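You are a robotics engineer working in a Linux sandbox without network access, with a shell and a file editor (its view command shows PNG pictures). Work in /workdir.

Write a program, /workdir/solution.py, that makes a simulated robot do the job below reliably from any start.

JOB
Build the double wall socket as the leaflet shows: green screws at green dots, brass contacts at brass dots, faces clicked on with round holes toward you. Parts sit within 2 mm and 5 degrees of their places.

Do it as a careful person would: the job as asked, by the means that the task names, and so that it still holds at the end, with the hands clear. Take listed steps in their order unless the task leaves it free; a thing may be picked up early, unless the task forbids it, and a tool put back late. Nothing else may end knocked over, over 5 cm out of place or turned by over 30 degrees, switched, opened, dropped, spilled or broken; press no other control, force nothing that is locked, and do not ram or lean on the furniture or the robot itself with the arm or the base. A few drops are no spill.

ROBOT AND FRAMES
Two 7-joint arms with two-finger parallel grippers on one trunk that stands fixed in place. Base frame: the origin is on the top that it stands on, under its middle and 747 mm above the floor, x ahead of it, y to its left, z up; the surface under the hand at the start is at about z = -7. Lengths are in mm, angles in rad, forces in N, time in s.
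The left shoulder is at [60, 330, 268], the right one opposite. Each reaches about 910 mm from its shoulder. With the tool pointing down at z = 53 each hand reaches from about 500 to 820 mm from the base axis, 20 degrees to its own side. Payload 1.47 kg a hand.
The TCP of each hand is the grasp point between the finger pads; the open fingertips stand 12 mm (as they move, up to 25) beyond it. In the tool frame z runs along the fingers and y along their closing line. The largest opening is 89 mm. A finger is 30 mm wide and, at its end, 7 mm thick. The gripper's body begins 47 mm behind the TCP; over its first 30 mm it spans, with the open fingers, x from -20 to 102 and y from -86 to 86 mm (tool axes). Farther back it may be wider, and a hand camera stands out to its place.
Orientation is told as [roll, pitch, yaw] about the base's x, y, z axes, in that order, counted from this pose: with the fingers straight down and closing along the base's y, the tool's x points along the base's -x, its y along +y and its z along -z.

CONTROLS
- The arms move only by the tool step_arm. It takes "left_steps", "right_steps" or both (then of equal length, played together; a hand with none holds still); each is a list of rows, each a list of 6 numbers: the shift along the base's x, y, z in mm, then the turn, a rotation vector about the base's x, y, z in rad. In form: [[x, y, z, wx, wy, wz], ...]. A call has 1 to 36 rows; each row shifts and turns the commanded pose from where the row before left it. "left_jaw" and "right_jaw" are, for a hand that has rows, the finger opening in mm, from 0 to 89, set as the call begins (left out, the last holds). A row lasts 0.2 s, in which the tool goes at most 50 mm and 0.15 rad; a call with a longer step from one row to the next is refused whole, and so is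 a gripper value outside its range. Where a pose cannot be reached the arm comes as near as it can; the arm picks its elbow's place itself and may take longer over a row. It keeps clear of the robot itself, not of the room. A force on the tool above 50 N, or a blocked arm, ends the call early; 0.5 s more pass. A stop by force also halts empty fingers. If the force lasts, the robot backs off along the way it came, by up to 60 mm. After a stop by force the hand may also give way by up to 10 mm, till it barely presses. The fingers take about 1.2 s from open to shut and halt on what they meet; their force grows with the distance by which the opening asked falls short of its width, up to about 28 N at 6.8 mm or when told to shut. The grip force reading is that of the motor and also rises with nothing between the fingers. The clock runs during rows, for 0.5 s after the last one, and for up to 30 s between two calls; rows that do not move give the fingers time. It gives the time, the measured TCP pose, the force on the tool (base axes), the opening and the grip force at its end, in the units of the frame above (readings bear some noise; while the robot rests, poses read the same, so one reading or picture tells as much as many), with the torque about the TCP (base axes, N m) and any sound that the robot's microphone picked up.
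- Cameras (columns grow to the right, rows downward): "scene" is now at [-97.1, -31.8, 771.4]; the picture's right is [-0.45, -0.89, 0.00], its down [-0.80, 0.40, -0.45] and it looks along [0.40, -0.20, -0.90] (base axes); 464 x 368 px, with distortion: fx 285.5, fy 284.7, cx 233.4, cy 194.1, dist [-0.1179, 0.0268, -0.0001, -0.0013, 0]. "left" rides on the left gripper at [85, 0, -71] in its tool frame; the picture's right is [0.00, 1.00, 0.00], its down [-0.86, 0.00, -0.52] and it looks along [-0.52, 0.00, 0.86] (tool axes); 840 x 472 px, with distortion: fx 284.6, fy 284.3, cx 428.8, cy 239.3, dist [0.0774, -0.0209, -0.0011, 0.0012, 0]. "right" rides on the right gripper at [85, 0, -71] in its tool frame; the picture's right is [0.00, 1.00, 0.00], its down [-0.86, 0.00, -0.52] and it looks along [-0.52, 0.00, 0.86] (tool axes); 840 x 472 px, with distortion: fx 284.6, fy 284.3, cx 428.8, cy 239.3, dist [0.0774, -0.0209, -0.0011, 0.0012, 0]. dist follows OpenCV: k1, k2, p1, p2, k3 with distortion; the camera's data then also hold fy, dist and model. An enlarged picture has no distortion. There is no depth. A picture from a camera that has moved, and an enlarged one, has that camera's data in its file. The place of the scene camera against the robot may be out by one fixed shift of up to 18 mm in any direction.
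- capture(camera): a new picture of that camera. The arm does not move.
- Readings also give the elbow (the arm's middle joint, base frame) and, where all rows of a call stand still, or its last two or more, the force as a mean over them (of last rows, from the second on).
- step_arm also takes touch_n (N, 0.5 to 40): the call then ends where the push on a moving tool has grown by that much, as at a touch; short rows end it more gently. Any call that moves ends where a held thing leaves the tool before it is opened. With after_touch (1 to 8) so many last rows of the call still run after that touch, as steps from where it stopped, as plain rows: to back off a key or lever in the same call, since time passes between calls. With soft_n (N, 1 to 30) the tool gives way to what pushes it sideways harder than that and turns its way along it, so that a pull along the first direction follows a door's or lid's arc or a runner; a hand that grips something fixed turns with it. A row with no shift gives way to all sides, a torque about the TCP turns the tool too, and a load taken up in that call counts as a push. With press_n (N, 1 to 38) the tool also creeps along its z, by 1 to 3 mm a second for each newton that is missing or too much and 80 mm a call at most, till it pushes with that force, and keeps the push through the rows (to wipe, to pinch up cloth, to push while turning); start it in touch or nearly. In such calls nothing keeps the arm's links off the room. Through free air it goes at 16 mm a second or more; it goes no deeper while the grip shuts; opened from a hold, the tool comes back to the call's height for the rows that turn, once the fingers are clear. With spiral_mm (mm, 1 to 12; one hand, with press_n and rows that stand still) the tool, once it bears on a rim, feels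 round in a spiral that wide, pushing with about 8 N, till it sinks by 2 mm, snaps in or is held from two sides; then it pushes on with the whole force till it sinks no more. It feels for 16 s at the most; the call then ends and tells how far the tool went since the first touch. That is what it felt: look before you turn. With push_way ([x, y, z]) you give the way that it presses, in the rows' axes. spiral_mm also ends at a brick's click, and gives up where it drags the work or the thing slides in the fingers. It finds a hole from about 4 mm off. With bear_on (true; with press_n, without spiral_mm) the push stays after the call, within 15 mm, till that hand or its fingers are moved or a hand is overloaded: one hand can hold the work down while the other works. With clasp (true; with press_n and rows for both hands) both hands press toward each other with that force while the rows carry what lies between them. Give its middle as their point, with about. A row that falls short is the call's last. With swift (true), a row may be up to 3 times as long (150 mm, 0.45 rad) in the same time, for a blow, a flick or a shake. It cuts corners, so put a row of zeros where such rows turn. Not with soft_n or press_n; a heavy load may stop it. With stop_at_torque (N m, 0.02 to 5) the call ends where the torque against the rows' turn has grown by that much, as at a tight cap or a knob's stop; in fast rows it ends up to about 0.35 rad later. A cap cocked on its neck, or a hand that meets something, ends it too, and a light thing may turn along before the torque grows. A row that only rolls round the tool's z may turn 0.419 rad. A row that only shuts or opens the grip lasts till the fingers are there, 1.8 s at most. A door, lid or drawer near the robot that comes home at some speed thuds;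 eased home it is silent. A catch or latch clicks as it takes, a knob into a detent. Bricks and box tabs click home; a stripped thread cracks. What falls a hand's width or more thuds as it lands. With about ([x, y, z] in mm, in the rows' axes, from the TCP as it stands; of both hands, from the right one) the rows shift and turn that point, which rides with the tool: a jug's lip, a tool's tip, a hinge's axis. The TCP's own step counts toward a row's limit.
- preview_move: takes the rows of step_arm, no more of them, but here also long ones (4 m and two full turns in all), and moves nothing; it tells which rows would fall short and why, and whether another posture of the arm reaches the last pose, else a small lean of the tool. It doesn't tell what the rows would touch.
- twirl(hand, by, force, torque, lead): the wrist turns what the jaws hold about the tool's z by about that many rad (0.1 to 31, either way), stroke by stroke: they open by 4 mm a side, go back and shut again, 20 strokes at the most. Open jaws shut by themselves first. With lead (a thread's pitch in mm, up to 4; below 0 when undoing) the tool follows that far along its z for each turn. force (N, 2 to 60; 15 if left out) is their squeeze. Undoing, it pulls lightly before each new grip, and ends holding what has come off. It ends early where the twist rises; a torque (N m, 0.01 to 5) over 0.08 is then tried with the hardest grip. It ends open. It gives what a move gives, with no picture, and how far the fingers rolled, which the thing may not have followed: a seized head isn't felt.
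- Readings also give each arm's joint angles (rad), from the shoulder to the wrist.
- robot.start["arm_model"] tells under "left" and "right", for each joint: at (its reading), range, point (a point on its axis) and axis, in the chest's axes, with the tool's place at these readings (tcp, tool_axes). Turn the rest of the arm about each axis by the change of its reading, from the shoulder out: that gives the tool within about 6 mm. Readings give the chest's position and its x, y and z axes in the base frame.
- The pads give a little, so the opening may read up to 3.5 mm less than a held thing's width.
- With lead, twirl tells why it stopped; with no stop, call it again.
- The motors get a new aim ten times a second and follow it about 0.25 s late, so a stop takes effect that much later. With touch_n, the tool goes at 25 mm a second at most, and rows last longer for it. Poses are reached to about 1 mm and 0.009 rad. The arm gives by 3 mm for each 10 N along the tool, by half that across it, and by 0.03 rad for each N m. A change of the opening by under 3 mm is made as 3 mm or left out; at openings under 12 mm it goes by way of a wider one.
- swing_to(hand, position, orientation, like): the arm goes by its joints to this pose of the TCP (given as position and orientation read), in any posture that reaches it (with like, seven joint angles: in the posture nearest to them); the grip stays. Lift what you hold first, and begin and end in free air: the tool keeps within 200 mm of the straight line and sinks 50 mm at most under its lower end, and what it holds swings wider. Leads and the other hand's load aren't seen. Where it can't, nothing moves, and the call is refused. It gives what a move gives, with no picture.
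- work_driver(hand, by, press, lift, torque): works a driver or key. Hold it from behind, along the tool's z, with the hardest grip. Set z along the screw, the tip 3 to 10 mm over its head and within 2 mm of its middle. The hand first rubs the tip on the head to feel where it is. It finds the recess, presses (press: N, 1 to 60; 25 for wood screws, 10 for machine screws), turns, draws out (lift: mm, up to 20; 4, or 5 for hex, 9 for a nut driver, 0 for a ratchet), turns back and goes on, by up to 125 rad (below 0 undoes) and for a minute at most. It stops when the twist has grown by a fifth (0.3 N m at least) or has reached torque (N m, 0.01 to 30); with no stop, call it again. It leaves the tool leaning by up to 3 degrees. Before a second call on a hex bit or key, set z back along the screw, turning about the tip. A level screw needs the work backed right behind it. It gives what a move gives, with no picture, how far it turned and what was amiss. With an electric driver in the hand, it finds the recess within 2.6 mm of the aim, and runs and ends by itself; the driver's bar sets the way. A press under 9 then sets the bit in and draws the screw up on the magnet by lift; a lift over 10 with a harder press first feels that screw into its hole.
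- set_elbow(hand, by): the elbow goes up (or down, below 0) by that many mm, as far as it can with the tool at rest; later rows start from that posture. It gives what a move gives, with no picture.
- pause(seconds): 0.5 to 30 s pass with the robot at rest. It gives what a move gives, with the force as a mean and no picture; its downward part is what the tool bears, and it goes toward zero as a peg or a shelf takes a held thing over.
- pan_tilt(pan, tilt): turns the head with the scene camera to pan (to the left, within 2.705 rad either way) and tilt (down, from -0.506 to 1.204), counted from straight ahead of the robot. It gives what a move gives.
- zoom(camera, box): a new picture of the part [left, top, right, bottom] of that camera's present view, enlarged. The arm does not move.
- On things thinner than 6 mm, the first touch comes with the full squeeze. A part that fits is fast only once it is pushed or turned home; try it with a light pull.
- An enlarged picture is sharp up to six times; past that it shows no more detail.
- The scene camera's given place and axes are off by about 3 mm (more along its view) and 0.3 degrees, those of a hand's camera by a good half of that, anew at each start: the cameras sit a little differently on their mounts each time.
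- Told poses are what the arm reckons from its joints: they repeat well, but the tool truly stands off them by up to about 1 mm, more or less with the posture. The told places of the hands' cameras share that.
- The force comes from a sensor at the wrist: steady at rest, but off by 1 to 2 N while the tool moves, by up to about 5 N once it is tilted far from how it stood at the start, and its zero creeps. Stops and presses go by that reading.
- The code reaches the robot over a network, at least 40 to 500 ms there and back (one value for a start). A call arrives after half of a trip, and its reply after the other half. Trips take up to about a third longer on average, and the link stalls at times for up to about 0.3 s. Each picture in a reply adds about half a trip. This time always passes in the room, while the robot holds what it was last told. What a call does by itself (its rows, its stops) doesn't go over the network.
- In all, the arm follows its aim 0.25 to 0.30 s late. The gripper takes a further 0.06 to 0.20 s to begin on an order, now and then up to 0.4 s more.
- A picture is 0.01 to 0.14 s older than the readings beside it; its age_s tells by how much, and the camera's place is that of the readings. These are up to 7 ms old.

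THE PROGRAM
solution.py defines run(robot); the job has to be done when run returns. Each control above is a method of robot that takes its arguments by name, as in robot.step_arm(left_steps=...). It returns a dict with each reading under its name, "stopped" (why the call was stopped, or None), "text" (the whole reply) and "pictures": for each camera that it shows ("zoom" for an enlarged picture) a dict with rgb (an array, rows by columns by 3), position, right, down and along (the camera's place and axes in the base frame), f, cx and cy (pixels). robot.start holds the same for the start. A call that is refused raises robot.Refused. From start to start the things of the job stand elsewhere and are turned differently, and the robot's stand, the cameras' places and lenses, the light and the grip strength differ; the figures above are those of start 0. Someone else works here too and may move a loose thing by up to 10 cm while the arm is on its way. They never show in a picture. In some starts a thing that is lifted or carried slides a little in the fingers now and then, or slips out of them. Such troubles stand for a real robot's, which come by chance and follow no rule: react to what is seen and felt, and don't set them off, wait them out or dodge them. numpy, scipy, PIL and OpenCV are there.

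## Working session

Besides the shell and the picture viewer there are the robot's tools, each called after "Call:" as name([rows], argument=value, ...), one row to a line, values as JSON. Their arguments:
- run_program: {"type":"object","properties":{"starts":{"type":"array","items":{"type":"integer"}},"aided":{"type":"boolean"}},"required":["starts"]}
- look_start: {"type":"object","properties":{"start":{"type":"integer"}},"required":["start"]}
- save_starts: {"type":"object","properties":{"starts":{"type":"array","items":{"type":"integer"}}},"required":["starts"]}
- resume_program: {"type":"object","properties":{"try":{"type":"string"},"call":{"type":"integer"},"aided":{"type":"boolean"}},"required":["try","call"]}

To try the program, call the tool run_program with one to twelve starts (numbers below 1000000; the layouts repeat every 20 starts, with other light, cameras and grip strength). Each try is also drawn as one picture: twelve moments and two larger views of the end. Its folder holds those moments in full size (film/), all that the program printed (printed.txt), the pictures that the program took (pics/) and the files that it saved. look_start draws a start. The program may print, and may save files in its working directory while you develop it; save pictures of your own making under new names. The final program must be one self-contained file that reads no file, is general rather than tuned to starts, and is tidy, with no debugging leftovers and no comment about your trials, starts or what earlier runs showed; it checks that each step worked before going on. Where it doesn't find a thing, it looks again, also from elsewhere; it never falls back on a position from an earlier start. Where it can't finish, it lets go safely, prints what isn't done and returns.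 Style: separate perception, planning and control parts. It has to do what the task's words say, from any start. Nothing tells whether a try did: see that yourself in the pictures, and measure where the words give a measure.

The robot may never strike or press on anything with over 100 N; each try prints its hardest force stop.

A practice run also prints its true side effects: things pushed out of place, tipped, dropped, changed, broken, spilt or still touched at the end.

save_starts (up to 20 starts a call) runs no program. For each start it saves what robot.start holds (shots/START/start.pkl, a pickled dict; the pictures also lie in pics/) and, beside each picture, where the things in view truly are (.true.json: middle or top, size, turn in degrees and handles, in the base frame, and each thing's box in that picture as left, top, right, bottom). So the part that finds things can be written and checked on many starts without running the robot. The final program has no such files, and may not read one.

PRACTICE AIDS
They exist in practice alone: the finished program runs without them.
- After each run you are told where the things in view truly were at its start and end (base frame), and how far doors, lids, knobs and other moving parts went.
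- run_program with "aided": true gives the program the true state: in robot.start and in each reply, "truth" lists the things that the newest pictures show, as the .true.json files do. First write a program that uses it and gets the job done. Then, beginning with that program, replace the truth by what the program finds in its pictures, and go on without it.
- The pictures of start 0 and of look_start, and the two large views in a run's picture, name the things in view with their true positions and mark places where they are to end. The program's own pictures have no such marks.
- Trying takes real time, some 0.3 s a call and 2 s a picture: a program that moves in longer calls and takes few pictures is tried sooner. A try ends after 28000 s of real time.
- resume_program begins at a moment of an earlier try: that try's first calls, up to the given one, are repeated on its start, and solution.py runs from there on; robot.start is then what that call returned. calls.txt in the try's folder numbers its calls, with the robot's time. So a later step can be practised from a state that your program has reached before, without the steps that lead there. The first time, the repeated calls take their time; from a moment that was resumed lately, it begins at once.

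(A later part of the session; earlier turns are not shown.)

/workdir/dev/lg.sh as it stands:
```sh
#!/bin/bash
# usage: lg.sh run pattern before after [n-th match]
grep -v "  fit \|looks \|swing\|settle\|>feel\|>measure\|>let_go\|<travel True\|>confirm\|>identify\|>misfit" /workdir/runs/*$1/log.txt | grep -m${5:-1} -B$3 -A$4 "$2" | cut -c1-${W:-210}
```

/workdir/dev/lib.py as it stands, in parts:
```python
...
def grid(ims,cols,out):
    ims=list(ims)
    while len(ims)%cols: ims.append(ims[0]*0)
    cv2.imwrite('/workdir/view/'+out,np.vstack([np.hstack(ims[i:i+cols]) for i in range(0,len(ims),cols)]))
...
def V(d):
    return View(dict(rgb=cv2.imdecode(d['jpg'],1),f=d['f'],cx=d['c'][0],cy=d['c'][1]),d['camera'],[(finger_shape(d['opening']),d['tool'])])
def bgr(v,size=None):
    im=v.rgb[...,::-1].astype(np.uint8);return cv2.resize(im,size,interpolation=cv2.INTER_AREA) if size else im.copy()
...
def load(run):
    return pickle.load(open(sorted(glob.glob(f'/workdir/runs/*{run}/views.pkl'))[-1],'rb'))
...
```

View /workdir/view/a.png

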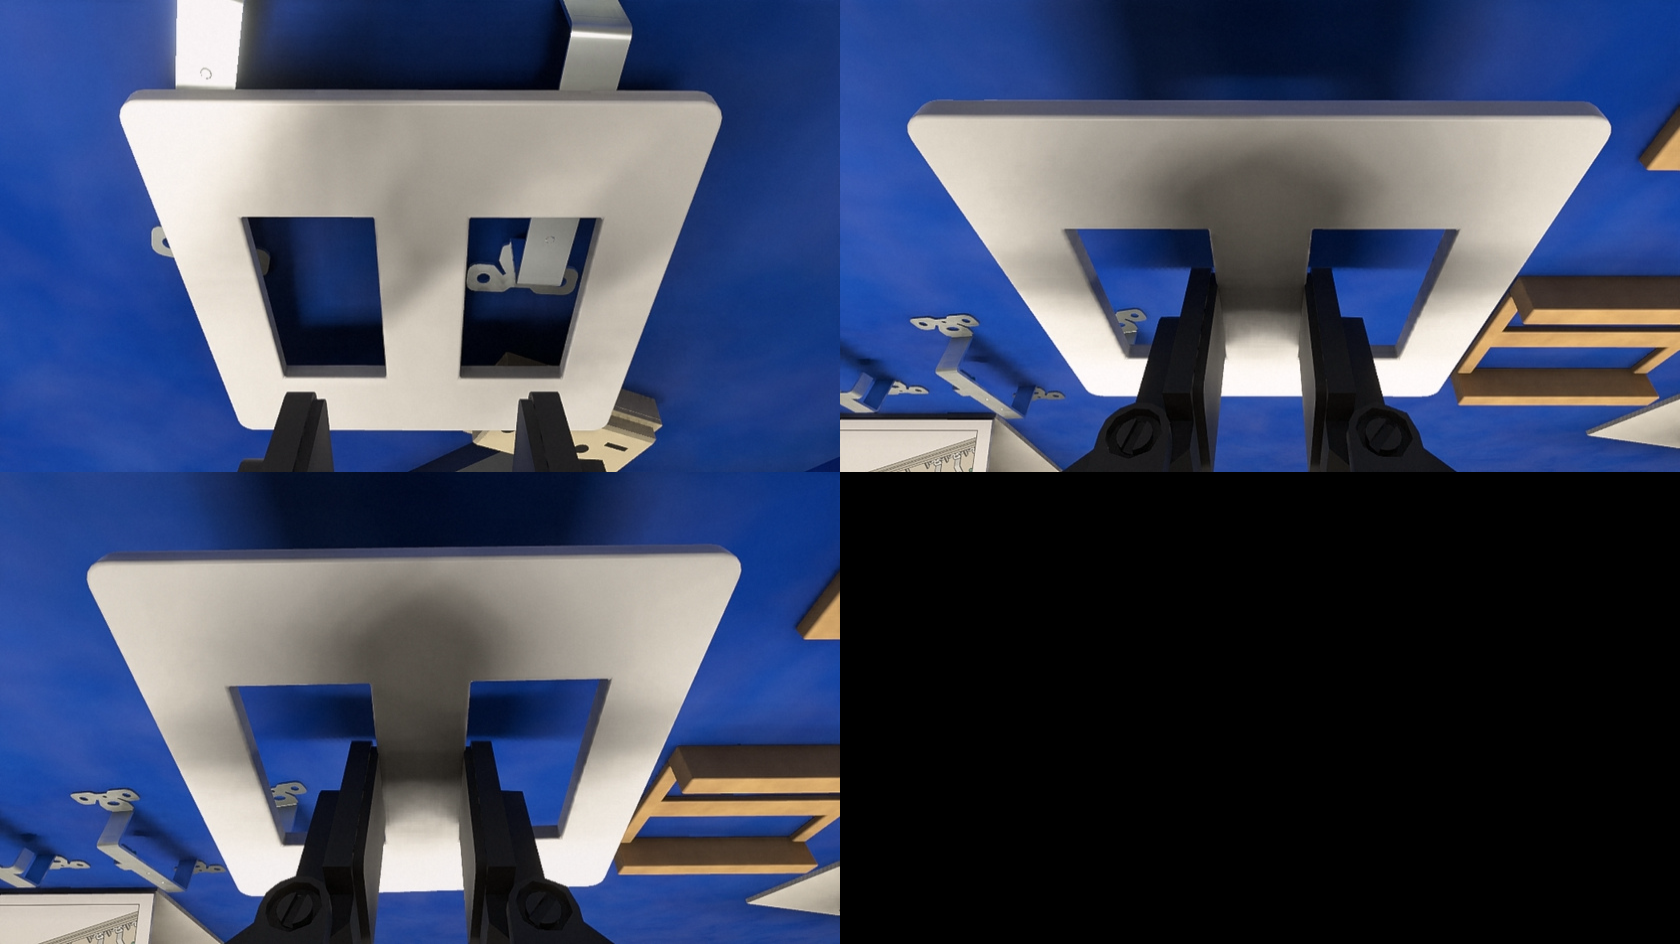

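```bash
cd /workdir; cat > solution.py <<'E'
def run(robot):
    def go(rows,**k):
        r=robot.step_arm(right_steps=rows,**k)
        t=[q for q in r.get('truth',[]) if 'plate' in q['name']]
        print(r['time_s'],r['right_position'],r['right_orientation'],r['right_ft_force'],r['right_moment'],r['right_opening'],r['right_joint angles'],(r['stopped'] or '')[:90])
        return r
    print(robot.start['time_s'],robot.start.get('right_position'))
    go([[0,0,-4,0,0,0]]*3+[[0,0,-3,0,0,0]]*11,touch_n=3)
    for i in range(16):
        r=go([[0,0,-.7,0,0,0]])
        if r['stopped'] or r['right_ft_force'][2]>8: break
E
```

```text
(no output)
```

Call:
resume_program(try="020_start63", call=97)

```text
start 63: the program ran to its end; ended at 125 s after 8 calls; force stops 1, the hardest at 242 N; side effects: ws plate is still touched; picture: runs/021_start63/film.png
truly, at the start (base frame, mm): socket bracket middle [275.0, 214.0, 1.0], turned 23.0 degrees; socket back middle [208.0, 402.0, -2.0], turned -105.0 degrees; brass contact middle [299.0, -109.0, 5.0], turned 12.0 degrees; tinned contact middle [311.0, -168.0, 5.0], turned 12.0 degrees; socket bracket middle [239.0, 324.0, 1.0], turned -168.0 degrees; socket back middle [161.0, 117.0, -2.0], turned -73.0 degrees; brass contact middle [305.0, -139.0, 5.0], turned 12.0 degrees; tinned contact middle [317.0, -198.0, 5.0], turned 12.0 degrees; wall plate middle [229.0, -414.0, 13.0], turned 49.0 degrees; socket face middle [367.0, 458.0, 0.0], turned 92.0 degrees; leaflet middle [522.0, 183.0, 123.0], turned -97.0 degrees; zinc bracket middle [534.0, -362.0, 1.0], turned 26.0 degrees; zinc bracket middle [294.0, -407.0, 1.0], turned 121.0 degrees; zinc bracket middle [557.0, -450.0, 1.0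], turned -160.0 degrees
truly, at the end (base frame, mm): socket bracket middle [275.0, 214.0, 1.0], turned 23.0 degrees; brass contact middle [299.0, -109.0, 5.0], turned 12.0 degrees; tinned contact middle [311.0, -168.0, 5.0], turned 12.0 degrees; socket bracket middle [239.0, 324.0, 1.0], turned -168.0 degrees; socket back middle [161.0, 117.0, -2.0], turned -73.0 degrees; brass contact middle [305.0, -139.0, 5.0], turned 12.0 degrees; tinned contact middle [317.0, -198.0, 5.0], turned 12.0 degrees; wall plate middle [384.0, -334.0, -6.0], turned -79.0 degrees; socket face middle [141.0, -402.0, 0.0], turned -156.0 degrees; socket face middle [367.0, 458.0, 0.0], turned 92.0 degrees; zinc bracket middle [294.0, -407.0, 1.0], turned 121.0 degrees; zinc bracket middle [534.0, -362.0, 1.0], turned 26.0 degrees; zinc bracket middle [235.0, -462.0, 1.0], turned -45.0 degrees; zinc bracket middle [557.0, -450.0, 1.0], turned -160.0 degrees; bare zinc bracket middle [563.0, -530.0, 1.0], turned 15.0 degrees; zinc bracket middle [574.0, -609.0, 1.0], turned 6.0 degrees
115.7 [377.8, -330.2, 67.9]
119.1 [377.7, -330.5, 23.4] [-0.003, -0.281, 0.206] [-0.6, -0.1, -0.5] [0.01, -0.1, 0.0] 21.6 [1.148, -0.084, -1.035, 2.972, 0.6, -0.084, 2.435] 
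119.9 [377.5, -330.5, 22.5] [-0.002, -0.281, 0.204] [-0.8, -0.3, -0.4] [0.03, -0.12, 0.0] 21.6 [1.211, -0.086, -1.105, 2.976, 0.574, -0.091, 2.454] 
120.7 [377.4, -330.7, 21.7] [-0.002, -0.282, 0.204] [-0.8, -0.2, -0.3] [0.02, -0.12, -0.01] 21.6 [1.276, -0.087, -1.18, 2.978, 0.545, -0.098, 2.475] 
121.4 [377.3, -330.5, 21.6] [-0.002, -0.281, 0.204] [-0.8, 0.0, -0.5] [-0.01, -0.13, -0.02] 21.6 [1.276, -0.087, -1.178, 2.978, 0.545, -0.098, 2.475] 
122.2 [378.6, -330.6, 20.6] [-0.002, -0.283, 0.206] [-0.6, -0.4, -0.7] [0.05, -0.11, 0.01] 21.6 [1.36, -0.087, -1.272, 2.978, 0.506, -0.105, 2.501] 
123.0 [378.5, -330.5, 19.5] [-0.001, -0.281, 0.204] [-0.6, -0.3, -0.6] [0.03, -0.11, 0.0] 21.6 [1.421, -0.089, -1.342, 2.979, 0.478, -0.11, 2.522] 
123.7 [378.5, -330.5, 19.6] [-0.001, -0.283, 0.204] [-0.4, -0.3, -0.5] [0.02, -0.07, 0.0] 21.6 [1.419, -0.089, -1.34, 2.979, 0.478, -0.11, 2.522] 
125.4 [388.5, -333.5, 17.6] [0.019, -0.093, 0.199] [0.3, 0.2, 0.8] [-0.02, -0.04, -0.04] 21.6 [1.377, 0.063, -1.325, 2.815, 0.394, 0.241, 2.618] stopped in row 1 (right hand): the force on the tool passed its limit at 242 N (the readin
```

```bash
cd /workdir/dev; W=240 ./lg.sh 020_start66 "STOP.* 50 N" 12 3; echo; W=240 ./lg.sh 020_start78 "falls short" 8 3; echo;  W=240 ./lg.sh 020_start78 "STOP.* 50 N" 14 3; echo; for s in 60 62 65 66 69 71; do echo == $s; grep -B4 '!take.*no way' ../runs/020_start$s/log.txt | grep "take\|PREVIEW" | grep -v '!take' | sed 's/->.*//' | cut -c18-220; done
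```

```text
 220  362.4 v59  >install tinned contact(0, -31.4, 5.4)
 220  362.4 v59   >take left tinned contact@[305.89, -308.81, -0.93, -0.03, 0.0, 2.97] tool[305.89, -308.8, 35.23, -0.03, 0.0, 2.97] w4 o16 c-0.73 ->[324.99, -122.92, 10.23, 0.05, 0.06, 2.95]
 221  363.7 v59    >travel [305.88, -308.77, 87.23, -179.97, -0.0, -177.03]
 224  366.3 v60     <identify 0.5682271104904918 tray@[304.94, -293.3, -1.41, 0.03, -0.0, 2.94]
 225  366.3 v61     <identify 0.791139146821375 tinned contact@[306.19, -308.35, -1.41, 0.0, -0.0, 2.9]
 225  366.3 v61    <confirm None tinned contact@[306.19, -308.35, -1.41, 0.0, -0.0, 2.9] table -7.1
 227  372.4 v61    <feel False tool [306.5, -308.4, 34.7, -0.11, 0.11, 2.69] off [ 0.31 -0.01 -0.05] F [-0.2  0.   0.7] o 16.1
 229  375.4 v61   >insert tinned contact(0, -31.4, 5.4)
 229  375.4 v61    >travel [325.24, -122.94, 80.88, 179.95, -0.06, -177.05] (56, 3) .
 232  379.1 v62    <measure_grip [0.2, -0.06, 36.0, -179.98, 0.01, -180.0] 
 232  379.1 v62    <measure_work None jig [324.27, -92.15, 4.75, -0.04, 0.04, 2.89] brac[-0.16, 0.19] brac[-0.37, 0.41] back[-0.55, 0.8] back[-0.93, 0.72] bras[-0.82, 0.65] bras[-1.16, 0.77] tinn[-0.42, 0.74]
 234  386.5 v62    <feel False tool [325.0, -123.1, 53.2, -0.11, 0.11, 2.69] off [-0.09 -0.41 -0.02] F [-0.2 -0.3  0.4] o 4.0
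 236  388.8 v62     STOP stopped in row 3 (left hand): the force on the tool passed its limit at 50 N (the readings are from after the stop); the commanded pose is now the measured one
 236  388.8 v62     !let_go stopped in row 3 (left hand): the force on the tool passed its limit at 50 N (the readings are from after the stop); the commanded pose is now the measured one
 236  388.8 v62    !insert stopped in row 3 (left hand): the force on the tool passed its limit at 50 N (the readings are from after the stop); the commanded pose is now the measured one
 236  388.8 v62   >free_hand

 144  245.2 v42  >install back(0, -26.0, 1.5)
 144  245.2 v42   >stage . [306.9, -92.84, 3.36, 0.16, 0.08, -4.56]
 144  245.2 v42    >take right back@[142.41, 245.53, -8.97, -0.05, -0.08, 140.53] tool[143.67, 244.47, 19.06, -0.05, -15.0, 140.54] w34 o44 c-1.12 ->[290.0, 120.0, -10.06, 0.0, 0.0, -4.56]
 144  245.2 v42     >travel [120.1, 710.0, 370.0, 180.0, 0.0, 90.0]
 148  260.4 v42     >travel [154.4, 235.58, 71.06, -179.95, 15.0, -39.46]
 152  272.2 v43      <identify 0.6233011894560806 back@[142.85, 244.33, -9.03, -0.02, -0.04, 140.47]
 152  272.2 v43     <confirm None back@[142.85, 244.33, -9.03, -0.02, -0.04, 140.47] table -10.1
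 154  278.7 v43     <feel False tool [144.2, 242.9, 19.2, -0.17, -14.84, 140.72] off [ 0.1  -0.35  0.25] F [ 0.5 -0.1  0.1] o 44.0
 158  283.4 v43     !take the right arm falls short of a pose
 158  283.4 v43    !stage the right arm falls short of a pose
 158  283.4 v43   >free_hand
 162  288.4 v43    >lay_down .

 258  465.1 v62     <measure_work None jig [308.43, -67.36, 2.31, 0.05, 0.06, -4.55] brac[0.01, 0.34] brac[0.51, 0.41] back[-0.08, 0.49] back[-0.09, -0.17] bras[0.64, 0.57]
 258  465.1 v62    <misfit None brass contact rel [0.28, 0.14, 0.01, 0.0, 0.0, 0.07]
 258  465.1 v62   <secure True 
 258  465.1 v62  >install tinned contact(0, 20.6, 5.4)
 258  465.1 v62   >take left tinned contact@[262.37, -279.37, -4.24, 0.01, 0.01, -4.64] tool[262.38, -279.37, 31.92, 0.01, 0.01, -4.64] w4 o16 c-0.73 ->[310.03, -46.34, 7.73, 0.05, 0.06, -4.17]
 259  466.9 v62    >travel [262.39, -279.38, 83.92, 179.99, -0.01, 175.36]
 262  469.6 v63     <identify 0.6035544107714396 tray@[263.97, -264.16, -3.87, 0.05, -0.03, -4.54]
 263  469.6 v64     <identify 0.7862123612622978 tinned contact@[263.04, -279.16, -3.87, 0.03, -0.0, -4.48]
 263  469.6 v64    <confirm None tinned contact@[263.04, -279.16, -3.87, 0.03, -0.0, -4.48] table -9.7
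 265  476.1 v64    <feel False tool [263.2, -279.1, 32.3, -0.0, -0.23, -4.18] off [ 0.21  0.09 -0.03] F [ 0.  -0.5  0.1] o 16.0
 267  479.1 v64   >insert tinned contact(0, 20.6, 5.4)
 267  479.1 v64    >travel [310.13, -46.38, 78.61, 179.95, -0.06, 175.83] (56, 3) .
 271  484.9 v65    <measure_grip [-0.02, 0.28, 36.25, -180.0, 0.01, 179.95] 
 271  484.9 v65    <measure_work None jig [308.29, -66.82, 2.12, 0.12, 0.08, -4.52] brac[0.01, 0.2] brac[0.52, 0.29] back[-0.06, 0.4] back[0.02, -0.29] bras[0.66, 0.34] bras[0.35, -0.16]
 273  493.2 v65     STOP stopped in row 24 (left hand): the force on the tool passed its limit at 50 N (the readings are from after the stop); the commanded pose is now the measured one
 273  493.2 v65     !feel stopped in row 24 (left hand): the force on the tool passed its limit at 50 N (the readings are from after the stop); the commanded pose is now the measured one
 273  493.2 v65    !insert stopped in row 24 (left hand): the force on the tool passed its limit at 50 N (the readings are from after the stop); the commanded pose is now the measured one
 273  493.2 v65   >free_hand

== 60
   PREVIEW left hand would fall short: row 4, 5, 6, 7, 8, 9, 10, 11, 12, 13, 14, 15, 16, 17 (row 4: the arm would meet the other arm; short by 11.0 mm and 0.262 rad; no clear posture reaches the last pos
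   PREVIEW left hand would fall short: row 26, 27, 28, 29 (row 26: the arm would meet the other arm; short by 6.0 mm and 0.0 rad; no clear posture reaches the last pose from here; it does with the tool t
   PREVIEW left hand would fall short: row 17, 18 (row 17: the arm would meet the other arm; short by 25.0 mm and 0.0 rad; no clear posture reaches the last pose from here; it does with the tool turned b
   PREVIEW left hand would fall short: row 9, 10, 11, 12, 13, 14, 15 (row 9: the arm would meet the other arm; short by 7.0 mm and 0.087 rad; no clear posture reaches the last pose from here; it does wit
   PREVIEW left hand would fall short: row 27, 28, 29, 30 (row 27: the arm would meet the other arm; short by 33.0 mm and 0.0 rad; no clear posture reaches the last pose from here; it does with the tool 
   PREVIEW left hand would fall short: row 18, 19 (row 18: the arm would meet the other arm; short by 29.0 mm and 0.0 rad; no clear posture reaches the last pose from here; it does with the tool turned b
   PREVIEW left hand would fall short: row 4, 5, 6, 7, 8, 9, 10, 11, 12, 13, 14, 15, 16, 17 (row 4: the arm would meet the other arm; short by 11.0 mm and 0.262 rad; no clear posture reaches the last pos
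   PREVIEW left hand would fall short: row 26, 27, 28, 29 (row 26: the arm would meet the other arm; short by 6.0 mm and 0.0 rad; no clear posture reaches the last pose from here; it does with the tool t
   PREVIEW left hand would fall short: row 17, 18 (row 17: the arm would meet the other arm; short by 25.0 mm and 0.0 rad; no clear posture reaches the last pose from here; it does with the tool turned b
   PREVIEW left hand would fall short: row 31, 32, 33 (row 31: the arm would meet the other arm; short by 19.0 mm and 0.0 rad; no clear posture reaches the last pose from here; it does with the tool turn
   PREVIEW left hand would fall short: row 32, 33, 34 (row 32: the arm would meet the other arm; short by 18.0 mm and 0.035 rad; no clear posture reaches the last pose from here; it does with the tool tu
   PREVIEW left hand would fall short: row 31, 32, 33, 34 (row 31: the arm would meet the other arm; short by 8.0 mm and 0.0 rad; no clear posture reaches the last pose from here; it does with the tool t
   PREVIEW left hand would fall short: row 31, 32, 33 (row 31: the arm would meet the other arm; short by 19.0 mm and 0.0 rad; no clear posture reaches the last pose from here; it does with the tool turn
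   PREVIEW left hand would fall short: row 32, 33, 34 (row 32: the arm would meet the other arm; short by 18.0 mm and 0.035 rad; no clear posture reaches the last pose from here; it does with the tool tu
   PREVIEW left hand would fall short: row 31, 32, 33, 34 (row 31: the arm would meet the other arm; short by 8.0 mm and 0.0 rad; no clear posture reaches the last pose from here; it does with the tool t
== 62
    PREVIEW left hand would fall short: row 34 (row 34: the arm would meet the robot's body; short by 28.0 mm and 0.0 rad; no clear posture reaches the last pose from here; it does with the tool turned b
    PREVIEW left hand would fall short: row 22 (row 22: the arm would meet the robot's body; short by 28.0 mm and 0.0 rad; no clear posture reaches the last pose from here; it does with the tool turned b
    PREVIEW left hand would fall short: row 19 (row 19: the arm would meet the robot's body; short by 28.0 mm and 0.0 rad; no clear posture reaches the last pose from here; it does with the tool turned b
    PREVIEW right hand would fall short: row 24 (row 24: the arm would meet the robot's body; short by 7.0 mm and 0.0 rad; no clear posture reaches the last pose from here; it does with the tool turned b
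    PREVIEW right hand would fall short: row 23 (row 23: the arm would meet the robot's body; short by 7.0 mm and 0.0 rad; no clear posture reaches the last pose from here; it does with the tool turned b
    PREVIEW right hand would fall short: row 23 (row 23: the arm would meet the robot's body; short by 7.0 mm and 0.0 rad; no clear posture reaches the last pose from here; it does with the tool turned b
== 65
   PREVIEW left hand would fall short: row 25, 26, 27, 28 (row 25: the arm would meet the other arm; short by 28.0 mm and 0.087 rad; no clear posture reaches the last pose from here; it does with the too
   PREVIEW left hand would fall short: row 32, 33, 34, 35 (row 32: the arm would meet the other arm; short by 21.0 mm and 0.157 rad; no clear posture reaches the last pose from here; it does with the too
   PREVIEW left hand would fall short: row 30, 31, 32, 33 (row 30: the arm would meet the other arm; short by 9.0 mm and 0.052 rad; no clear posture reaches the last pose from here; it does with the tool
   PREVIEW left hand would fall short: row 30 (row 30: the arm would meet the other arm; short by 16.0 mm and 0.0 rad; no clear posture reaches the last pose from here; it does with the tool turned by [-
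   PREVIEW left hand would fall short: row 31 (row 31: the arm would meet the other arm; short by 23.0 mm and 0.017 rad; no clear posture reaches the last pose from here; it does with the tool turned by 
   PREVIEW left hand would fall short: row 31 (row 31: the arm would meet the other arm; short by 26.0 mm and 0.0 rad; no clear posture reaches the last pose from here; it does with the tool turned by [-
   PREVIEW left hand would fall short: row 23, 24, 25, 26 (row 23: the arm would meet the other arm; short by 6.0 mm and 0.0 rad; no clear posture reaches the last pose from here; it does with the tool t
   PREVIEW left hand would fall short: row 26, 27, 28, 29 (row 26: the arm would meet the other arm; short by 4.0 mm and 0.017 rad; no clear posture reaches the last pose from here; it does with the tool
   PREVIEW left hand would fall short: row 27, 28, 29, 30 (row 27: the arm would meet the other arm; short by 10.0 mm and 0.0 rad; no clear posture reaches the last pose from here; it does with the tool 
   PREVIEW left hand would fall short: row 19 (row 19: the arm would meet the other arm; short by 16.0 mm and 0.0 rad; another posture of the arm reaches the last pose)
   PREVIEW left hand would fall short: row 27 (row 27: the arm would meet the other arm; short by 21.0 mm and 0.035 rad; another posture of the arm reaches the last pose)
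   PREVIEW left hand would fall short: row 27 (row 27: the arm would meet the other arm; short by 15.0 mm and 0.0 rad; another posture of the arm reaches the last pose)
   PREVIEW left hand would fall short: row 23, 24, 25, 26 (row 23: the arm would meet the other arm; short by 17.0 mm and 0.0 rad; no clear posture reaches the last pose from here; it does with the tool 
   PREVIEW left hand would fall short: row 27, 28, 29, 30 (row 27: the arm would meet the other arm; short by 22.0 mm and 0.07 rad; no clear posture reaches the last pose from here; it does with the tool
   PREVIEW left hand would fall short: row 28, 29, 30, 31 (row 28: the arm would meet the other arm; short by 10.0 mm and 0.0 rad; no clear posture reaches the last pose from here; it does with the tool 
   PREVIEW left hand would fall short: row 20, 21, 22 (row 20: the arm would meet the other arm; short by 28.0 mm and 0.0 rad; no clear posture reaches the last pose from here; it does with the tool turn
   PREVIEW left hand would fall short: row 27, 28, 29 (row 27: the arm would meet the other arm; short by 34.0 mm and 0.052 rad; no clear posture reaches the last pose from here; it does with the tool tu
   PREVIEW left hand would fall short: row 27, 28, 29 (row 27: the arm would meet the other arm; short by 30.0 mm and 0.0 rad; no clear posture reaches the last pose from here; it does with the tool turn
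== 66
   PREVIEW right hand would fall short: row 22, 23, 24, 25 (row 22: the arm would meet the other arm; short by 23.0 mm and 0.0 rad; no clear posture reaches the last pose from here; it does with the tool
   PREVIEW right hand would fall short: row 20, 21 (row 20: the arm would meet the other arm; short by 62.0 mm and 0.384 rad; no clear posture reaches the last pose from here; it does with the tool turne
   PREVIEW right hand would fall short: row 26, 27, 28, 29 (row 26: the arm would meet the other arm; short by 21.0 mm and 0.0 rad; no clear posture reaches the last pose from here; it does with the tool
   PREVIEW right hand would fall short: row 22, 23, 24 (row 22: the arm would meet the other arm; short by 6.0 mm and 0.087 rad; no clear posture reaches the last pose from here; it does with the tool tu
   PREVIEW right hand would fall short: row 25, 26 (row 25: the arm would meet the other arm; short by 44.0 mm and 0.506 rad; no clear posture reaches the last pose from here; it does with the tool turne
   PREVIEW right hand would fall short: row 23, 24 (row 23: the arm would meet the other arm; short by 44.0 mm and 0.454 rad; no clear posture reaches the last pose from here; it does with the tool turne
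   PREVIEW right hand would fall short: row 22, 23, 24, 25 (row 22: the arm would meet the other arm; short by 23.0 mm and 0.0 rad; no clear posture reaches the last pose from here; it does with the tool
   PREVIEW right hand would fall short: row 20, 21 (row 20: the arm would meet the other arm; short by 61.0 mm and 0.384 rad; no clear posture reaches the last pose from here; it does with the tool turne
   PREVIEW right hand would fall short: row 26, 27, 28, 29 (row 26: the arm would meet the other arm; short by 22.0 mm and 0.0 rad; no clear posture reaches the last pose from here; it does with the tool
   PREVIEW right hand would fall short: row 22, 23, 24 (row 22: the arm would meet the other arm; short by 6.0 mm and 0.087 rad; no clear posture reaches the last pose from here; it does with the tool tu
   PREVIEW right hand would fall short: row 25, 26 (row 25: the arm would meet the other arm; short by 45.0 mm and 0.506 rad; no clear posture reaches the last pose from here; it does with the tool turne
   PREVIEW right hand would fall short: row 23, 24 (row 23: the arm would meet the other arm; short by 45.0 mm and 0.454 rad; no clear posture reaches the last pose from here; it does with the tool turne
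== 69
   PREVIEW right hand would fall short: row 26, 27, 28, 29 (row 26: the arm would meet the other arm; short by 14.0 mm and 0.0 rad; no clear posture reaches the last pose from here; it does with the tool
   PREVIEW right hand would fall short: row 26, 27, 28, 29 (row 26: the arm would meet the other arm; short by 8.0 mm and 0.035 rad; no clear posture reaches the last pose from here; it does with the too
   PREVIEW right hand would fall short: row 18, 19 (row 18: the arm would meet the other arm; short by 48.0 mm and 0.506 rad; no clear posture reaches the last pose from here; it does with the tool turne
   PREVIEW right hand would fall short: row 18, 19, 20, 21 (row 18: the arm would meet the other arm; short by 23.0 mm and 0.0 rad; no clear posture reaches the last pose from here; it does with the tool
   PREVIEW right hand would fall short: row 26, 27, 28, 29 (row 26: the arm would meet the other arm; short by 14.0 mm and 0.0 rad; no clear posture reaches the last pose from here; it does with the tool
   PREVIEW right hand would fall short: row 26, 27, 28, 29 (row 26: the arm would meet the other arm; short by 14.0 mm and 0.0 rad; no clear posture reaches the last pose from here; it does with the tool
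== 71
   PREVIEW right hand would fall short: row 20, 21, 22 (row 20: the arm would meet the other arm; short by 22.0 mm and 0.122 rad; no clear posture reaches the last pose from here; it does with the tool t
   PREVIEW right hand would fall short: row 28, 29, 30 (row 28: the arm would meet the other arm; short by 22.0 mm and 0.07 rad; no clear posture reaches the last pose from here; it does with the tool tu
   PREVIEW right hand would fall short: row 28, 29, 30 (row 28: the arm would meet the other arm; short by 33.0 mm and 0.0 rad; no clear posture reaches the last pose from here; it does with the tool tur
   PREVIEW right hand would fall short: row 20, 21, 22 (row 20: the arm would meet the other arm; short by 16.0 mm and 0.0 rad; no clear posture reaches the last pose from here; it does with the tool tur
   PREVIEW right hand would fall short: row 28, 29, 30 (row 28: the arm would meet the other arm; short by 16.0 mm and 0.017 rad; no clear posture reaches the last pose from here; it does with the tool t
   PREVIEW right hand would fall short: row 23, 24 (row 23: the arm would meet the other arm; short by 14.0 mm and 0.105 rad; no clear posture reaches the last pose from here; it does with the tool turne
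```

```bash
cd /workdir/dev; W=240 ./lg.sh 020_start66 "STOP.* 50 N" 0 40 | tail -38; echo;  W=240 ./lg.sh 020_start78 "STOP.* 50 N" 0 30 | tail -28;  python3 -c "
from lib import *
o=load('020_start66');p=load('020_start78');grid([bgr(V(o[i]),(840,472)) for i in (62,63,64)]+[bgr(V(p[i]),(840,472)) for i in (65,66,67)],2,'a.png')"
```

```text
 236  388.8 v62   >free_hand
 238  392.0 v62   >take left tinned contact@[324.73, -123.25, 17.2, -0.09, 0.11, 2.69] tool[324.8, -123.19, 53.36, -0.09, 0.11, 2.69] w4 o8.5 c-0.47 ->[324.89, -122.84, 10.18, -0.04, 0.04, 2.92]
 239  392.8 v62    >travel [324.89, -123.1, 105.36, -179.91, -0.11, -177.31]
 242  394.4 v63     <identify 0.8480344896372672 tinned contact@[324.62, -122.59, 10.34, 0.19, 0.83, 3.2]
 242  394.4 v63    <confirm None tinned contact@[324.62, -122.59, 10.34, 0.19, 0.83, 3.2] table -7.2
 244  400.6 v63    <feel True tool [324.3, -123.6, 54.6, -0.11, 0.11, 3.21] off [-0.57 -0.98 -0.01] F [-0.1 -0.2  0.7] o 7.9
 244  400.6 v63    !take the fingers meet something over a tinned contact
 244  400.6 v63   >free_hand
 246  403.8 v63   >travel [324.89, -122.84, 99.75, 180.0, 0.0, -177.08]
 248  405.4 v63   >secure tinned contact@[324.62, -122.59, 10.34, 0.19, 0.83, 3.2] tinned contact(0, -31.4, 5.4)
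 249  405.4 v64     <measure_work None jig [324.34, -92.17, 4.93, -0.05, 0.05, 2.9] brac[-0.15, 0.21] brac[-0.37, 0.44] back[-0.58, 0.8] back[-0.99, 0.59] bras[-0.86, 0.61] bras[-1.22, 0.32] tinn[-0.44, 0.73]
 249  405.4 v64    <misfit None tinned contact rel [-1.12, 0.88, -0.0, -0.0, -0.0, 0.23]
 249  405.4 v64   <secure True 
 249  405.4 v64  >install face(0, 26.0, 14.65)
 249  405.4 v64   >take right face@[317.13, -390.02, -7.42, -0.02, 0.01, 26.07] tool[317.12, -390.01, 19.75, -0.02, 0.01, 26.07] w34 o44 c-1.46 ->[322.65, -65.71, 19.56, -0.05, 0.05, 2.74]
 249  405.4 v64    >travel [119.73, 710.11, 370.0, 180.0, 0.0, 90.0]
 253  417.5 v64    >travel [317.12, -389.99, 71.75, -179.98, -0.01, -153.93]
 257  422.4 v65     <identify 0.840543742471434 face@[317.97, -390.01, -6.87, -0.0, -0.03, 26.12]
 257  422.4 v65    <confirm None face@[317.97, -390.01, -6.87, -0.0, -0.03, 26.12] table -7.1
 259  428.1 v65    <feel False tool [317.6, -390.3, 20.4, -0.11, -0.29, 25.78] off [-0.4  -0.3   0.05] F [ 0.6  0.2 -0.6] o 43.2
 261  430.9 v65   >insert face(0, 26.0, 14.65)
 261  430.9 v65    >travel [322.22, -65.7, 72.25, -179.95, -0.05, -177.26] (20, 3) .
 266  442.4 v66    <measure_grip [-0.57, -0.16, 27.38, -180.0, -0.02, -179.91] 
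 266  442.4 v66    <measure_work None jig [324.52, -91.96, 4.73, 0.05, 0.03, 3.04] brac[-0.1, 0.05] brac[-0.39, 0.23] back[-0.61, 0.68] back[-0.88, 0.36] bras[-0.86, 0.61] bras[-1.06, -0.13] tinn[-0.44, 0.73] tinn[-1.0, 0.4]
 268  449.5 v66    <feel True tool [323.0, -65.7, 48.4, -0.0, 0.11, 3.09] off [ 0.83 -0.1  -0.  ] F [0.1 0.3 0.3] o 34.0
 270  452.1 v66   >secure face@[323.53, -65.83, 21.01, 0.0, 0.14, 3.0] face(0, 26.0, 14.65)
 270  452.1 v66    >press_on face@[323.53, -65.83, 21.01, 0.0, 0.14, 3.0] 46
 273  456.7 v66     <feel True tool [324.3, -66.0, 66.0, 0.0, 0.0, 3.21] off [ 0.73 -0.2   0.  ] F [0.4 0.  0.1] o 13.9
 274  457.5 v66        p [323.8, -65.7, 65.9] [1.3, -0.1, 1.9]
 275  458.3 v66        p [324.0, -65.5, 65.8] [-0.4, -1.4, 7.1]
 276  459.1 v66        p [324.3, -65.5, 65.7] [-0.8, -0.8, 9.2]
 277  459.8 v66        p [324.6, -65.2, 65.6] [-0.4, -1.5, 10.9]
 278  460.6 v66        p [324.6, -65.3, 65.6] [-0.8, -0.7, 12.5]
 279  461.4 v66        p [324.8, -65.3, 65.5] [-1.4, -1.2, 15.1]
 280  462.2 v66     HEARD snap
 280  462.2 v66        p [324.3, -65.5, 64.8] [-1.1, -2.6, 17.8]
 283  465.1 v67     <measure_work None jig [324.36, -91.89, 4.77, 0.04, 0.02, 3.02] brac[-0.5, -0.02] brac[-0.34, 0.24] back[-0.61, 0.68] back[-0.93, 0.4] bras[-0.86, 0.61] bras[-1.11, -0.06] tinn[-0.44, 0.73] tinn[-1.09, 0.49]
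 283  465.1 v67    <misfit None face rel [-1.24, 0.09, -0.0, -0.0, -0.03, 0.01]

 273  493.2 v65   >free_hand
 275  496.7 v65    >lay_down .
 275  496.7 v65     >travel [349.96, 59.72, 78.37, -180.0, -0.01, 175.43] (56, 3) .
 278  499.8 v66     <measure_grip [0.04, 0.23, 36.26, -179.99, 0.0, 180.0] 
 279  505.9 v66     <feel True tool [349.6, 59.4, 26.6, 0.0, 0.11, -4.7] off [-0.4  -0.39 -0.  ] F [-0.1 -0.1  0.4] o 4.0
 281  509.4 v66   >take left tinned contact@[349.5, 59.64, -9.66, 0.01, 0.11, -4.7] tool[349.57, 59.63, 26.5, -0.01, -0.11, 175.3] w4 o16 c-1.31 ->[309.9, -45.88, 7.56, 0.12, 0.08, -4.13]
 282  510.5 v66    >travel [349.68, 59.62, 78.5, -179.99, 0.11, -4.7]
 285  516.8 v67     <identify 0.8364077022976687 tinned contact@[349.22, 59.92, -9.88, 0.0, 0.0, -4.49]
 285  516.8 v67    <confirm None tinned contact@[349.22, 59.92, -9.88, 0.0, 0.0, -4.49] table -9.9
 287  523.4 v67    <feel False tool [349.3, 60.2, 26.1, -0.11, -0.11, 175.38] off [ 0.05  0.26 -0.2 ] F [ 0.  -0.1  0. ] o 16.0
 289  526.4 v67   >insert tinned contact(0, 20.6, 5.4)
 289  526.4 v67    >travel [310.07, -45.97, 78.23, -179.88, 0.08, -4.13] (56, 3) .
 292  529.5 v68    <measure_grip [-0.6, -0.25, 36.06, 179.97, 0.0, 0.07] 
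 292  529.5 v68    <measure_work None jig [308.66, -66.98, 2.06, 0.12, -0.12, -4.57] brac[-0.38, 0.18] brac[0.15, 0.26] back[-0.8, 0.67] back[-0.45, -0.29] bras[0.5, 0.74] bras[-0.59, -0.17]
 294  537.4 v68    <feel False tool [310.3, -46.2, 51.1, -0.17, 0.29, 175.78] off [ 0.27 -0.12  0.55] F [ 0.  -0.1 -0.1] o 4.0
 296  540.6 v68   >secure tinned contact@[309.91, -45.81, 15.03, 0.14, -0.29, -4.28] tinned contact(0, 20.6, 5.4)
 297  540.6 v69     <measure_work None jig [309.0, -66.72, 1.89, 0.13, -0.12, -4.55] brac[-0.42, 0.18] brac[0.14, 0.28] back[-0.45, 0.63] back[-0.42, -0.29] bras[-0.08, 0.27] bras[-0.64, -0.14]
 297  540.6 v69    <misfit None tinned contact rel [-0.41, 0.75, -0.0, -0.01, 0.0, 0.05]
 297  540.6 v69   <secure True 
 297  540.6 v69  >install tinned contact(0, -31.4, 5.4)
 297  540.6 v69   >take left tinned contact@[260.18, -309.5, -3.86, -0.02, 0.01, -4.63] tool[260.19, -309.49, 32.3, 0.02, -0.01, 175.37] w4 o16 c-0.73 ->[306.06, -98.28, 7.22, 0.13, -0.12, -4.44]
 298  542.4 v69    >travel [260.19, -309.47, 84.3, 179.98, 0.01, -4.63]
 301  545.3 v70     <identify 0.5782533288002014 tray@[264.33, -264.12, -3.82, -0.0, -0.02, -4.38]
 302  545.3 v71     <identify 0.7752380050082831 tinned contact@[260.49, -309.02, -3.82, -0.0, -0.01, -4.41]
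 302  545.3 v71    <confirm None tinned contact@[260.49, -309.02, -3.82, -0.0, -0.01, -4.41] table -10.1
 304  552.1 v71    <feel False tool [260.5, -308.5, 32.7, 0.11, 0.11, 175.5] off [-0.01  0.54  0.37] F [-0.1 -0.2  0. ] o 16.0
 306  555.3 v71   >insert tinned contact(0, -31.4, 5.4)
 306  555.3 v71    >travel [305.94, -98.36, 78.47, -179.87, -0.12, -4.44] (56, 3) .
```

View /workdir/view/a.png

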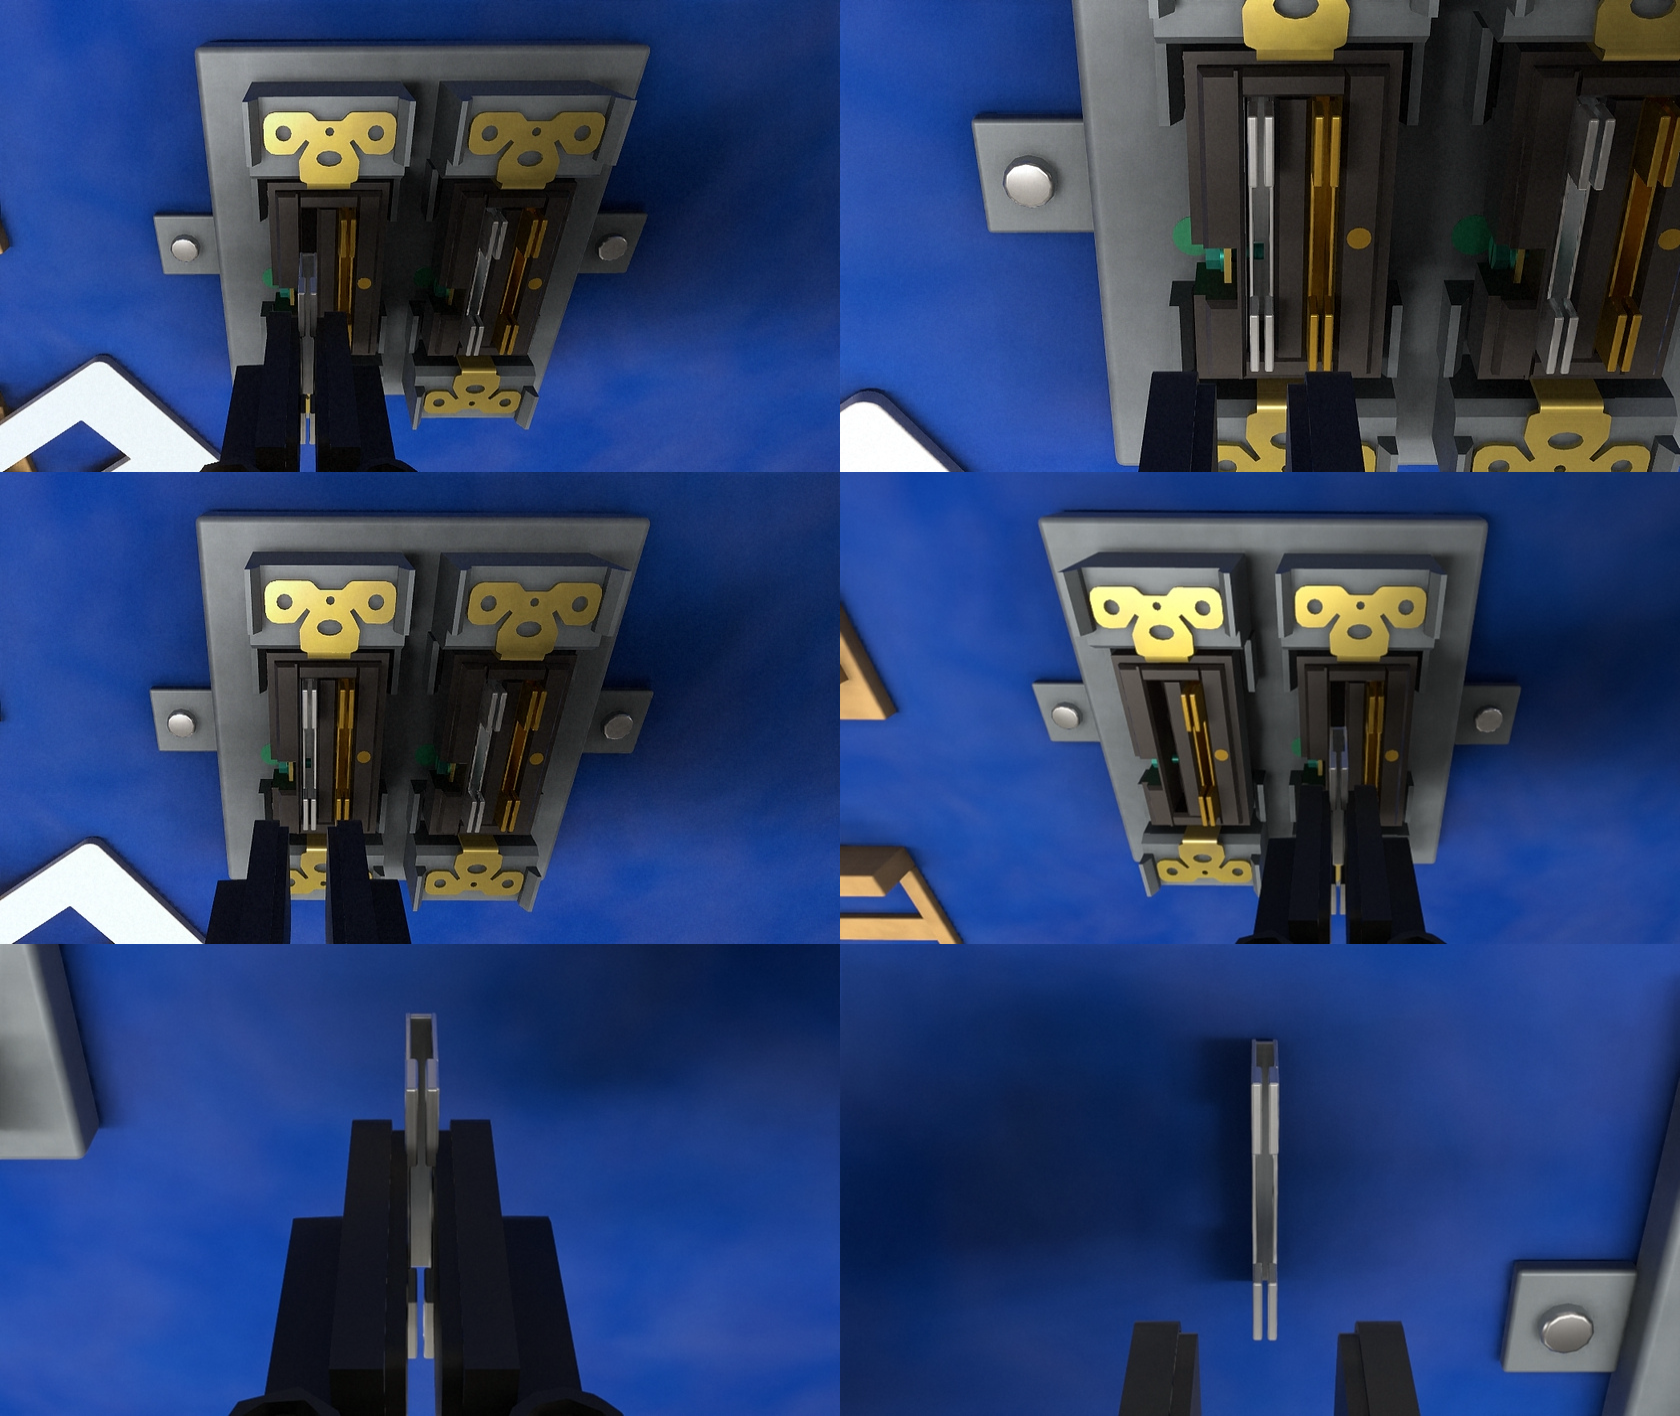

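```bash
cd /workdir; cat > solution.py <<'E'
def run(robot):
    def go(rows,**k):
        r=robot.step_arm(left_steps=rows,**k)
        print(r['time_s'],r['left_position'],r['left_orientation'],r['left_ft_force'],r['left_moment'],r['left_opening'],r['left_joint angles'],(r['stopped'] or '')[:90],r.get('heard'))
        return r
    s=robot.start;print(s['time_s'],s.get('left_position'),s.get('left_joint angles'),s['left_opening'])
    if s['left_position'][2]<60:
        for d in (2.3,4.6,11.6,27): go([[0,0,d,0,0,0]])
    else:
        go([[0,0,-1.5,0,0,0]]*2+[[0,0,-1,0,0,0]]*14,touch_n=3)
        for i in range(9):
            r=go([[0,0,-1,0,0,0]])
            if r['stopped'] or r['left_ft_force'][2]>8: break
E
```

```text
(no output)
```

Call:
resume_program(try="020_start78", call=272)

```text
start 78: the program ran to its end; ended at 500 s after 10 calls; force stops 0; side effects: ws tinned1 is still touched; ws brass2 is still touched; picture: runs/022_start78/film.png
truly, at the start (base frame, mm): socket bracket middle [250.0, 67.0, 2.0], turned -23.0 degrees; socket back middle [144.0, -42.0, 0.0], turned 165.0 degrees; brass contact middle [268.0, -220.0, 7.0], turned -4.0 degrees; tinned contact middle [263.0, -280.0, 7.0], turned -4.0 degrees; socket bracket middle [398.0, 176.0, 2.0], turned -152.0 degrees; socket back middle [143.0, 244.0, 0.0], turned 140.0 degrees; brass contact middle [265.0, -250.0, 7.0], turned -4.0 degrees; tinned contact middle [261.0, -310.0, 7.0], turned -4.0 degrees; wall plate middle [441.0, 26.0, 1.0], turned 174.0 degrees; socket face middle [335.0, -418.0, 1.0], turned 102.0 degrees; socket face middle [421.0, 295.0, 1.0], turned -44.0 degrees; leaflet middle [638.0, -101.0, 125.0], turned -96.0 degrees
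truly, at the end (base frame, mm): socket bracket middle [308.0, -93.0, 14.0], turned -4.0 degrees; socket back middle [311.0, -41.0, 13.0], turned -4.0 degrees; brass contact middle [307.0, -88.0, 18.0], turned -4.0 degrees; tinned contact middle [310.0, -47.0, 25.0], turned -4.0 degrees; socket bracket middle [311.0, -41.0, 14.0], turned -4.0 degrees; socket back middle [307.0, -94.0, 13.0], turned -4.0 degrees; tinned contact middle [261.0, -310.0, 7.0], turned -4.0 degrees; wall plate middle [281.0, 260.0, -5.0], turned 86.0 degrees; socket face middle [335.0, -418.0, 1.0], turned 102.0 degrees; socket face middle [421.0, 295.0, 1.0], turned -44.0 degrees; leaflet middle [638.0, -101.0, 125.0], turned -96.0 degrees; zinc bracket middle [224.0, -533.0, 2.0], turned -88.0 degrees; zinc bracket middle [304.0, -533.0, 2.0], turned 78.0 degrees
487.4 [310.1, -46.5, 74.9] [0.934, 0.187, 0.051, 2.299, -0.014, 0.658, -2.22] 4.0
491.4 [309.7, -46.1, 57.4] [0.0, 0.002, -0.073] [0.0, 0.0, 0.0] [0.01, 0.0, 0.0] 4.0 [0.93, 0.227, 0.052, 2.307, -0.019, 0.607, -2.217]  None
492.3 [309.9, -46.4, 56.5] [0.0, 0.002, -0.073] [0.0, 0.0, -0.2] [-0.01, 0.0, 0.0] 4.0 [0.93, 0.23, 0.052, 2.309, -0.019, 0.606, -2.217]  None
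493.2 [309.8, -46.2, 55.3] [0.0, 0.002, -0.073] [-0.2, 0.0, -0.3] [-0.01, -0.02, 0.0] 4.0 [0.93, 0.232, 0.052, 2.309, -0.019, 0.602, -2.217]  None
494.1 [309.8, -46.3, 54.4] [0.0, 0.002, -0.073] [0.0, -0.1, -0.2] [0.01, -0.01, 0.0] 4.0 [0.93, 0.236, 0.052, 2.309, -0.019, 0.599, -2.217]  None
495.0 [309.9, -46.3, 53.2] [0.0, 0.002, -0.073] [-0.2, -0.1, -0.1] [0.01, -0.02, 0.0] 4.0 [0.93, 0.237, 0.052, 2.309, -0.021, 0.597, -2.215]  None
496.0 [309.9, -46.3, 53.2] [0.0, 0.002, -0.073] [-0.2, 0.0, 0.0] [0.0, -0.02, 0.0] 4.0 [0.93, 0.237, 0.052, 2.311, -0.021, 0.597, -2.215]  None
496.9 [309.5, -46.2, 52.2] [0.0, 0.002, -0.073] [-0.3, -0.2, -0.2] [0.03, -0.05, 0.0] 4.0 [0.93, 0.241, 0.054, 2.311, -0.021, 0.593, -2.215]  None
497.8 [309.7, -46.5, 51.6] [0.0, 0.002, -0.073] [-0.2, 0.0, 0.5] [-0.01, -0.04, 0.0] 4.0 [0.93, 0.243, 0.054, 2.311, -0.021, 0.59, -2.215]  None
498.7 [309.7, -46.1, 50.4] [0.002, 0.002, -0.073] [0.1, -0.1, 1.4] [0.01, 0.03, 0.0] 4.0 [0.93, 0.244, 0.052, 2.311, -0.023, 0.588, -2.213]  None
499.6 [309.7, -46.3, 50.3] [0.002, 0.002, -0.073] [-1.0, 0.8, 4.9] [0.08, 0.02, 0.0] 4.0 [0.93, 0.246, 0.054, 2.309, -0.023, 0.588, -2.213]  None
```

Call:
resume_program(try="020_start66", call=235)

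```text
start 66: the program ran to its end; ended at 391 s after 4 calls; force stops 0; side effects: none; picture: runs/023_start66/film.png
truly, at the start (base frame, mm): socket bracket middle [209.0, 87.0, 5.0], turned 13.0 degrees; socket back middle [397.0, 279.0, 2.0], turned -27.0 degrees; brass contact middle [302.0, -248.0, 9.0], turned 3.0 degrees; tinned contact middle [305.0, -308.0, 9.0], turned 3.0 degrees; socket bracket middle [376.0, 77.0, 5.0], turned -162.0 degrees; socket back middle [400.0, 166.0, 2.0], turned -59.0 degrees; brass contact middle [304.0, -278.0, 9.0], turned 3.0 degrees; tinned contact middle [307.0, -338.0, 9.0], turned 3.0 degrees; wall plate middle [463.0, -216.0, 7.0], turned -144.0 degrees; socket face middle [317.0, -390.0, 4.0], turned 26.0 degrees; socket face middle [149.0, 231.0, 4.0], turned -133.0 degrees; leaflet middle [653.0, -69.0, 127.0], turned -86.0 degrees; zinc bracket middle [497.0, -534.0, 5.0], turned 17.0 degrees; zinc bracket middle [378.0, -555.0, 5.0], turned 85.0 degrees
truly, at the end (base frame, mm): socket bracket middle [325.0, -118.0, 17.0], turned 3.0 degrees; socket back middle [322.0, -66.0, 16.0], turned 3.0 degrees; brass contact middle [323.0, -112.0, 21.0], turned 3.0 degrees; tinned contact middle [324.0, -123.0, 21.0], turned 3.0 degrees; socket bracket middle [322.0, -66.0, 17.0], turned 3.0 degrees; socket back middle [324.0, -117.0, 16.0], turned 3.0 degrees; brass contact middle [321.0, -61.0, 21.0], turned 3.0 degrees; tinned contact middle [322.0, -71.0, 21.0], turned 3.0 degrees; wall plate middle [463.0, -216.0, 7.0], turned -144.0 degrees; socket face middle [317.0, -390.0, 4.0], turned 26.0 degrees; socket face middle [149.0, 231.0, 4.0], turned -133.0 degrees; leaflet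 middle [653.0, -69.0, 127.0], turned -86.0 degrees; zinc bracket middle [299.0, -564.0, 5.0], turned -81.0 degrees; zinc bracket middle [378.0, -555.0, 5.0], turned 85.0 degrees
387.8 [325.1, -123.4, 53.7] [0.941, 0.429, 0.105, 2.016, -0.063, 0.698, -2.011] 7.6
388.6 [325.1, -123.0, 55.1] [-0.002, 0.002, 0.047] [-0.1, -0.3, 0.6] [0.05, -0.02, -0.01] 7.9 [0.941, 0.426, 0.105, 2.016, -0.063, 0.703, -2.011]  None
389.4 [324.9, -122.6, 60.0] [-0.002, 0.002, 0.047] [0.0, -0.2, 0.4] [0.03, -0.01, 0.0] 7.9 [0.939, 0.415, 0.106, 2.016, -0.061, 0.712, -2.011]  None
390.1 [324.6, -122.3, 71.3] [-0.002, 0.002, 0.047] [0.1, -0.2, 0.8] [0.02, 0.0, 0.0] 7.9 [0.935, 0.393, 0.112, 2.012, -0.059, 0.738, -2.012]  None
390.9 [325.1, -122.3, 97.9] [-0.002, 0.002, 0.047] [-0.4, -0.3, 0.4] [0.05, -0.07, 0.0] 7.9 [0.967, 0.342, 0.077, 1.997, -0.031, 0.803, -2.032]  None
```

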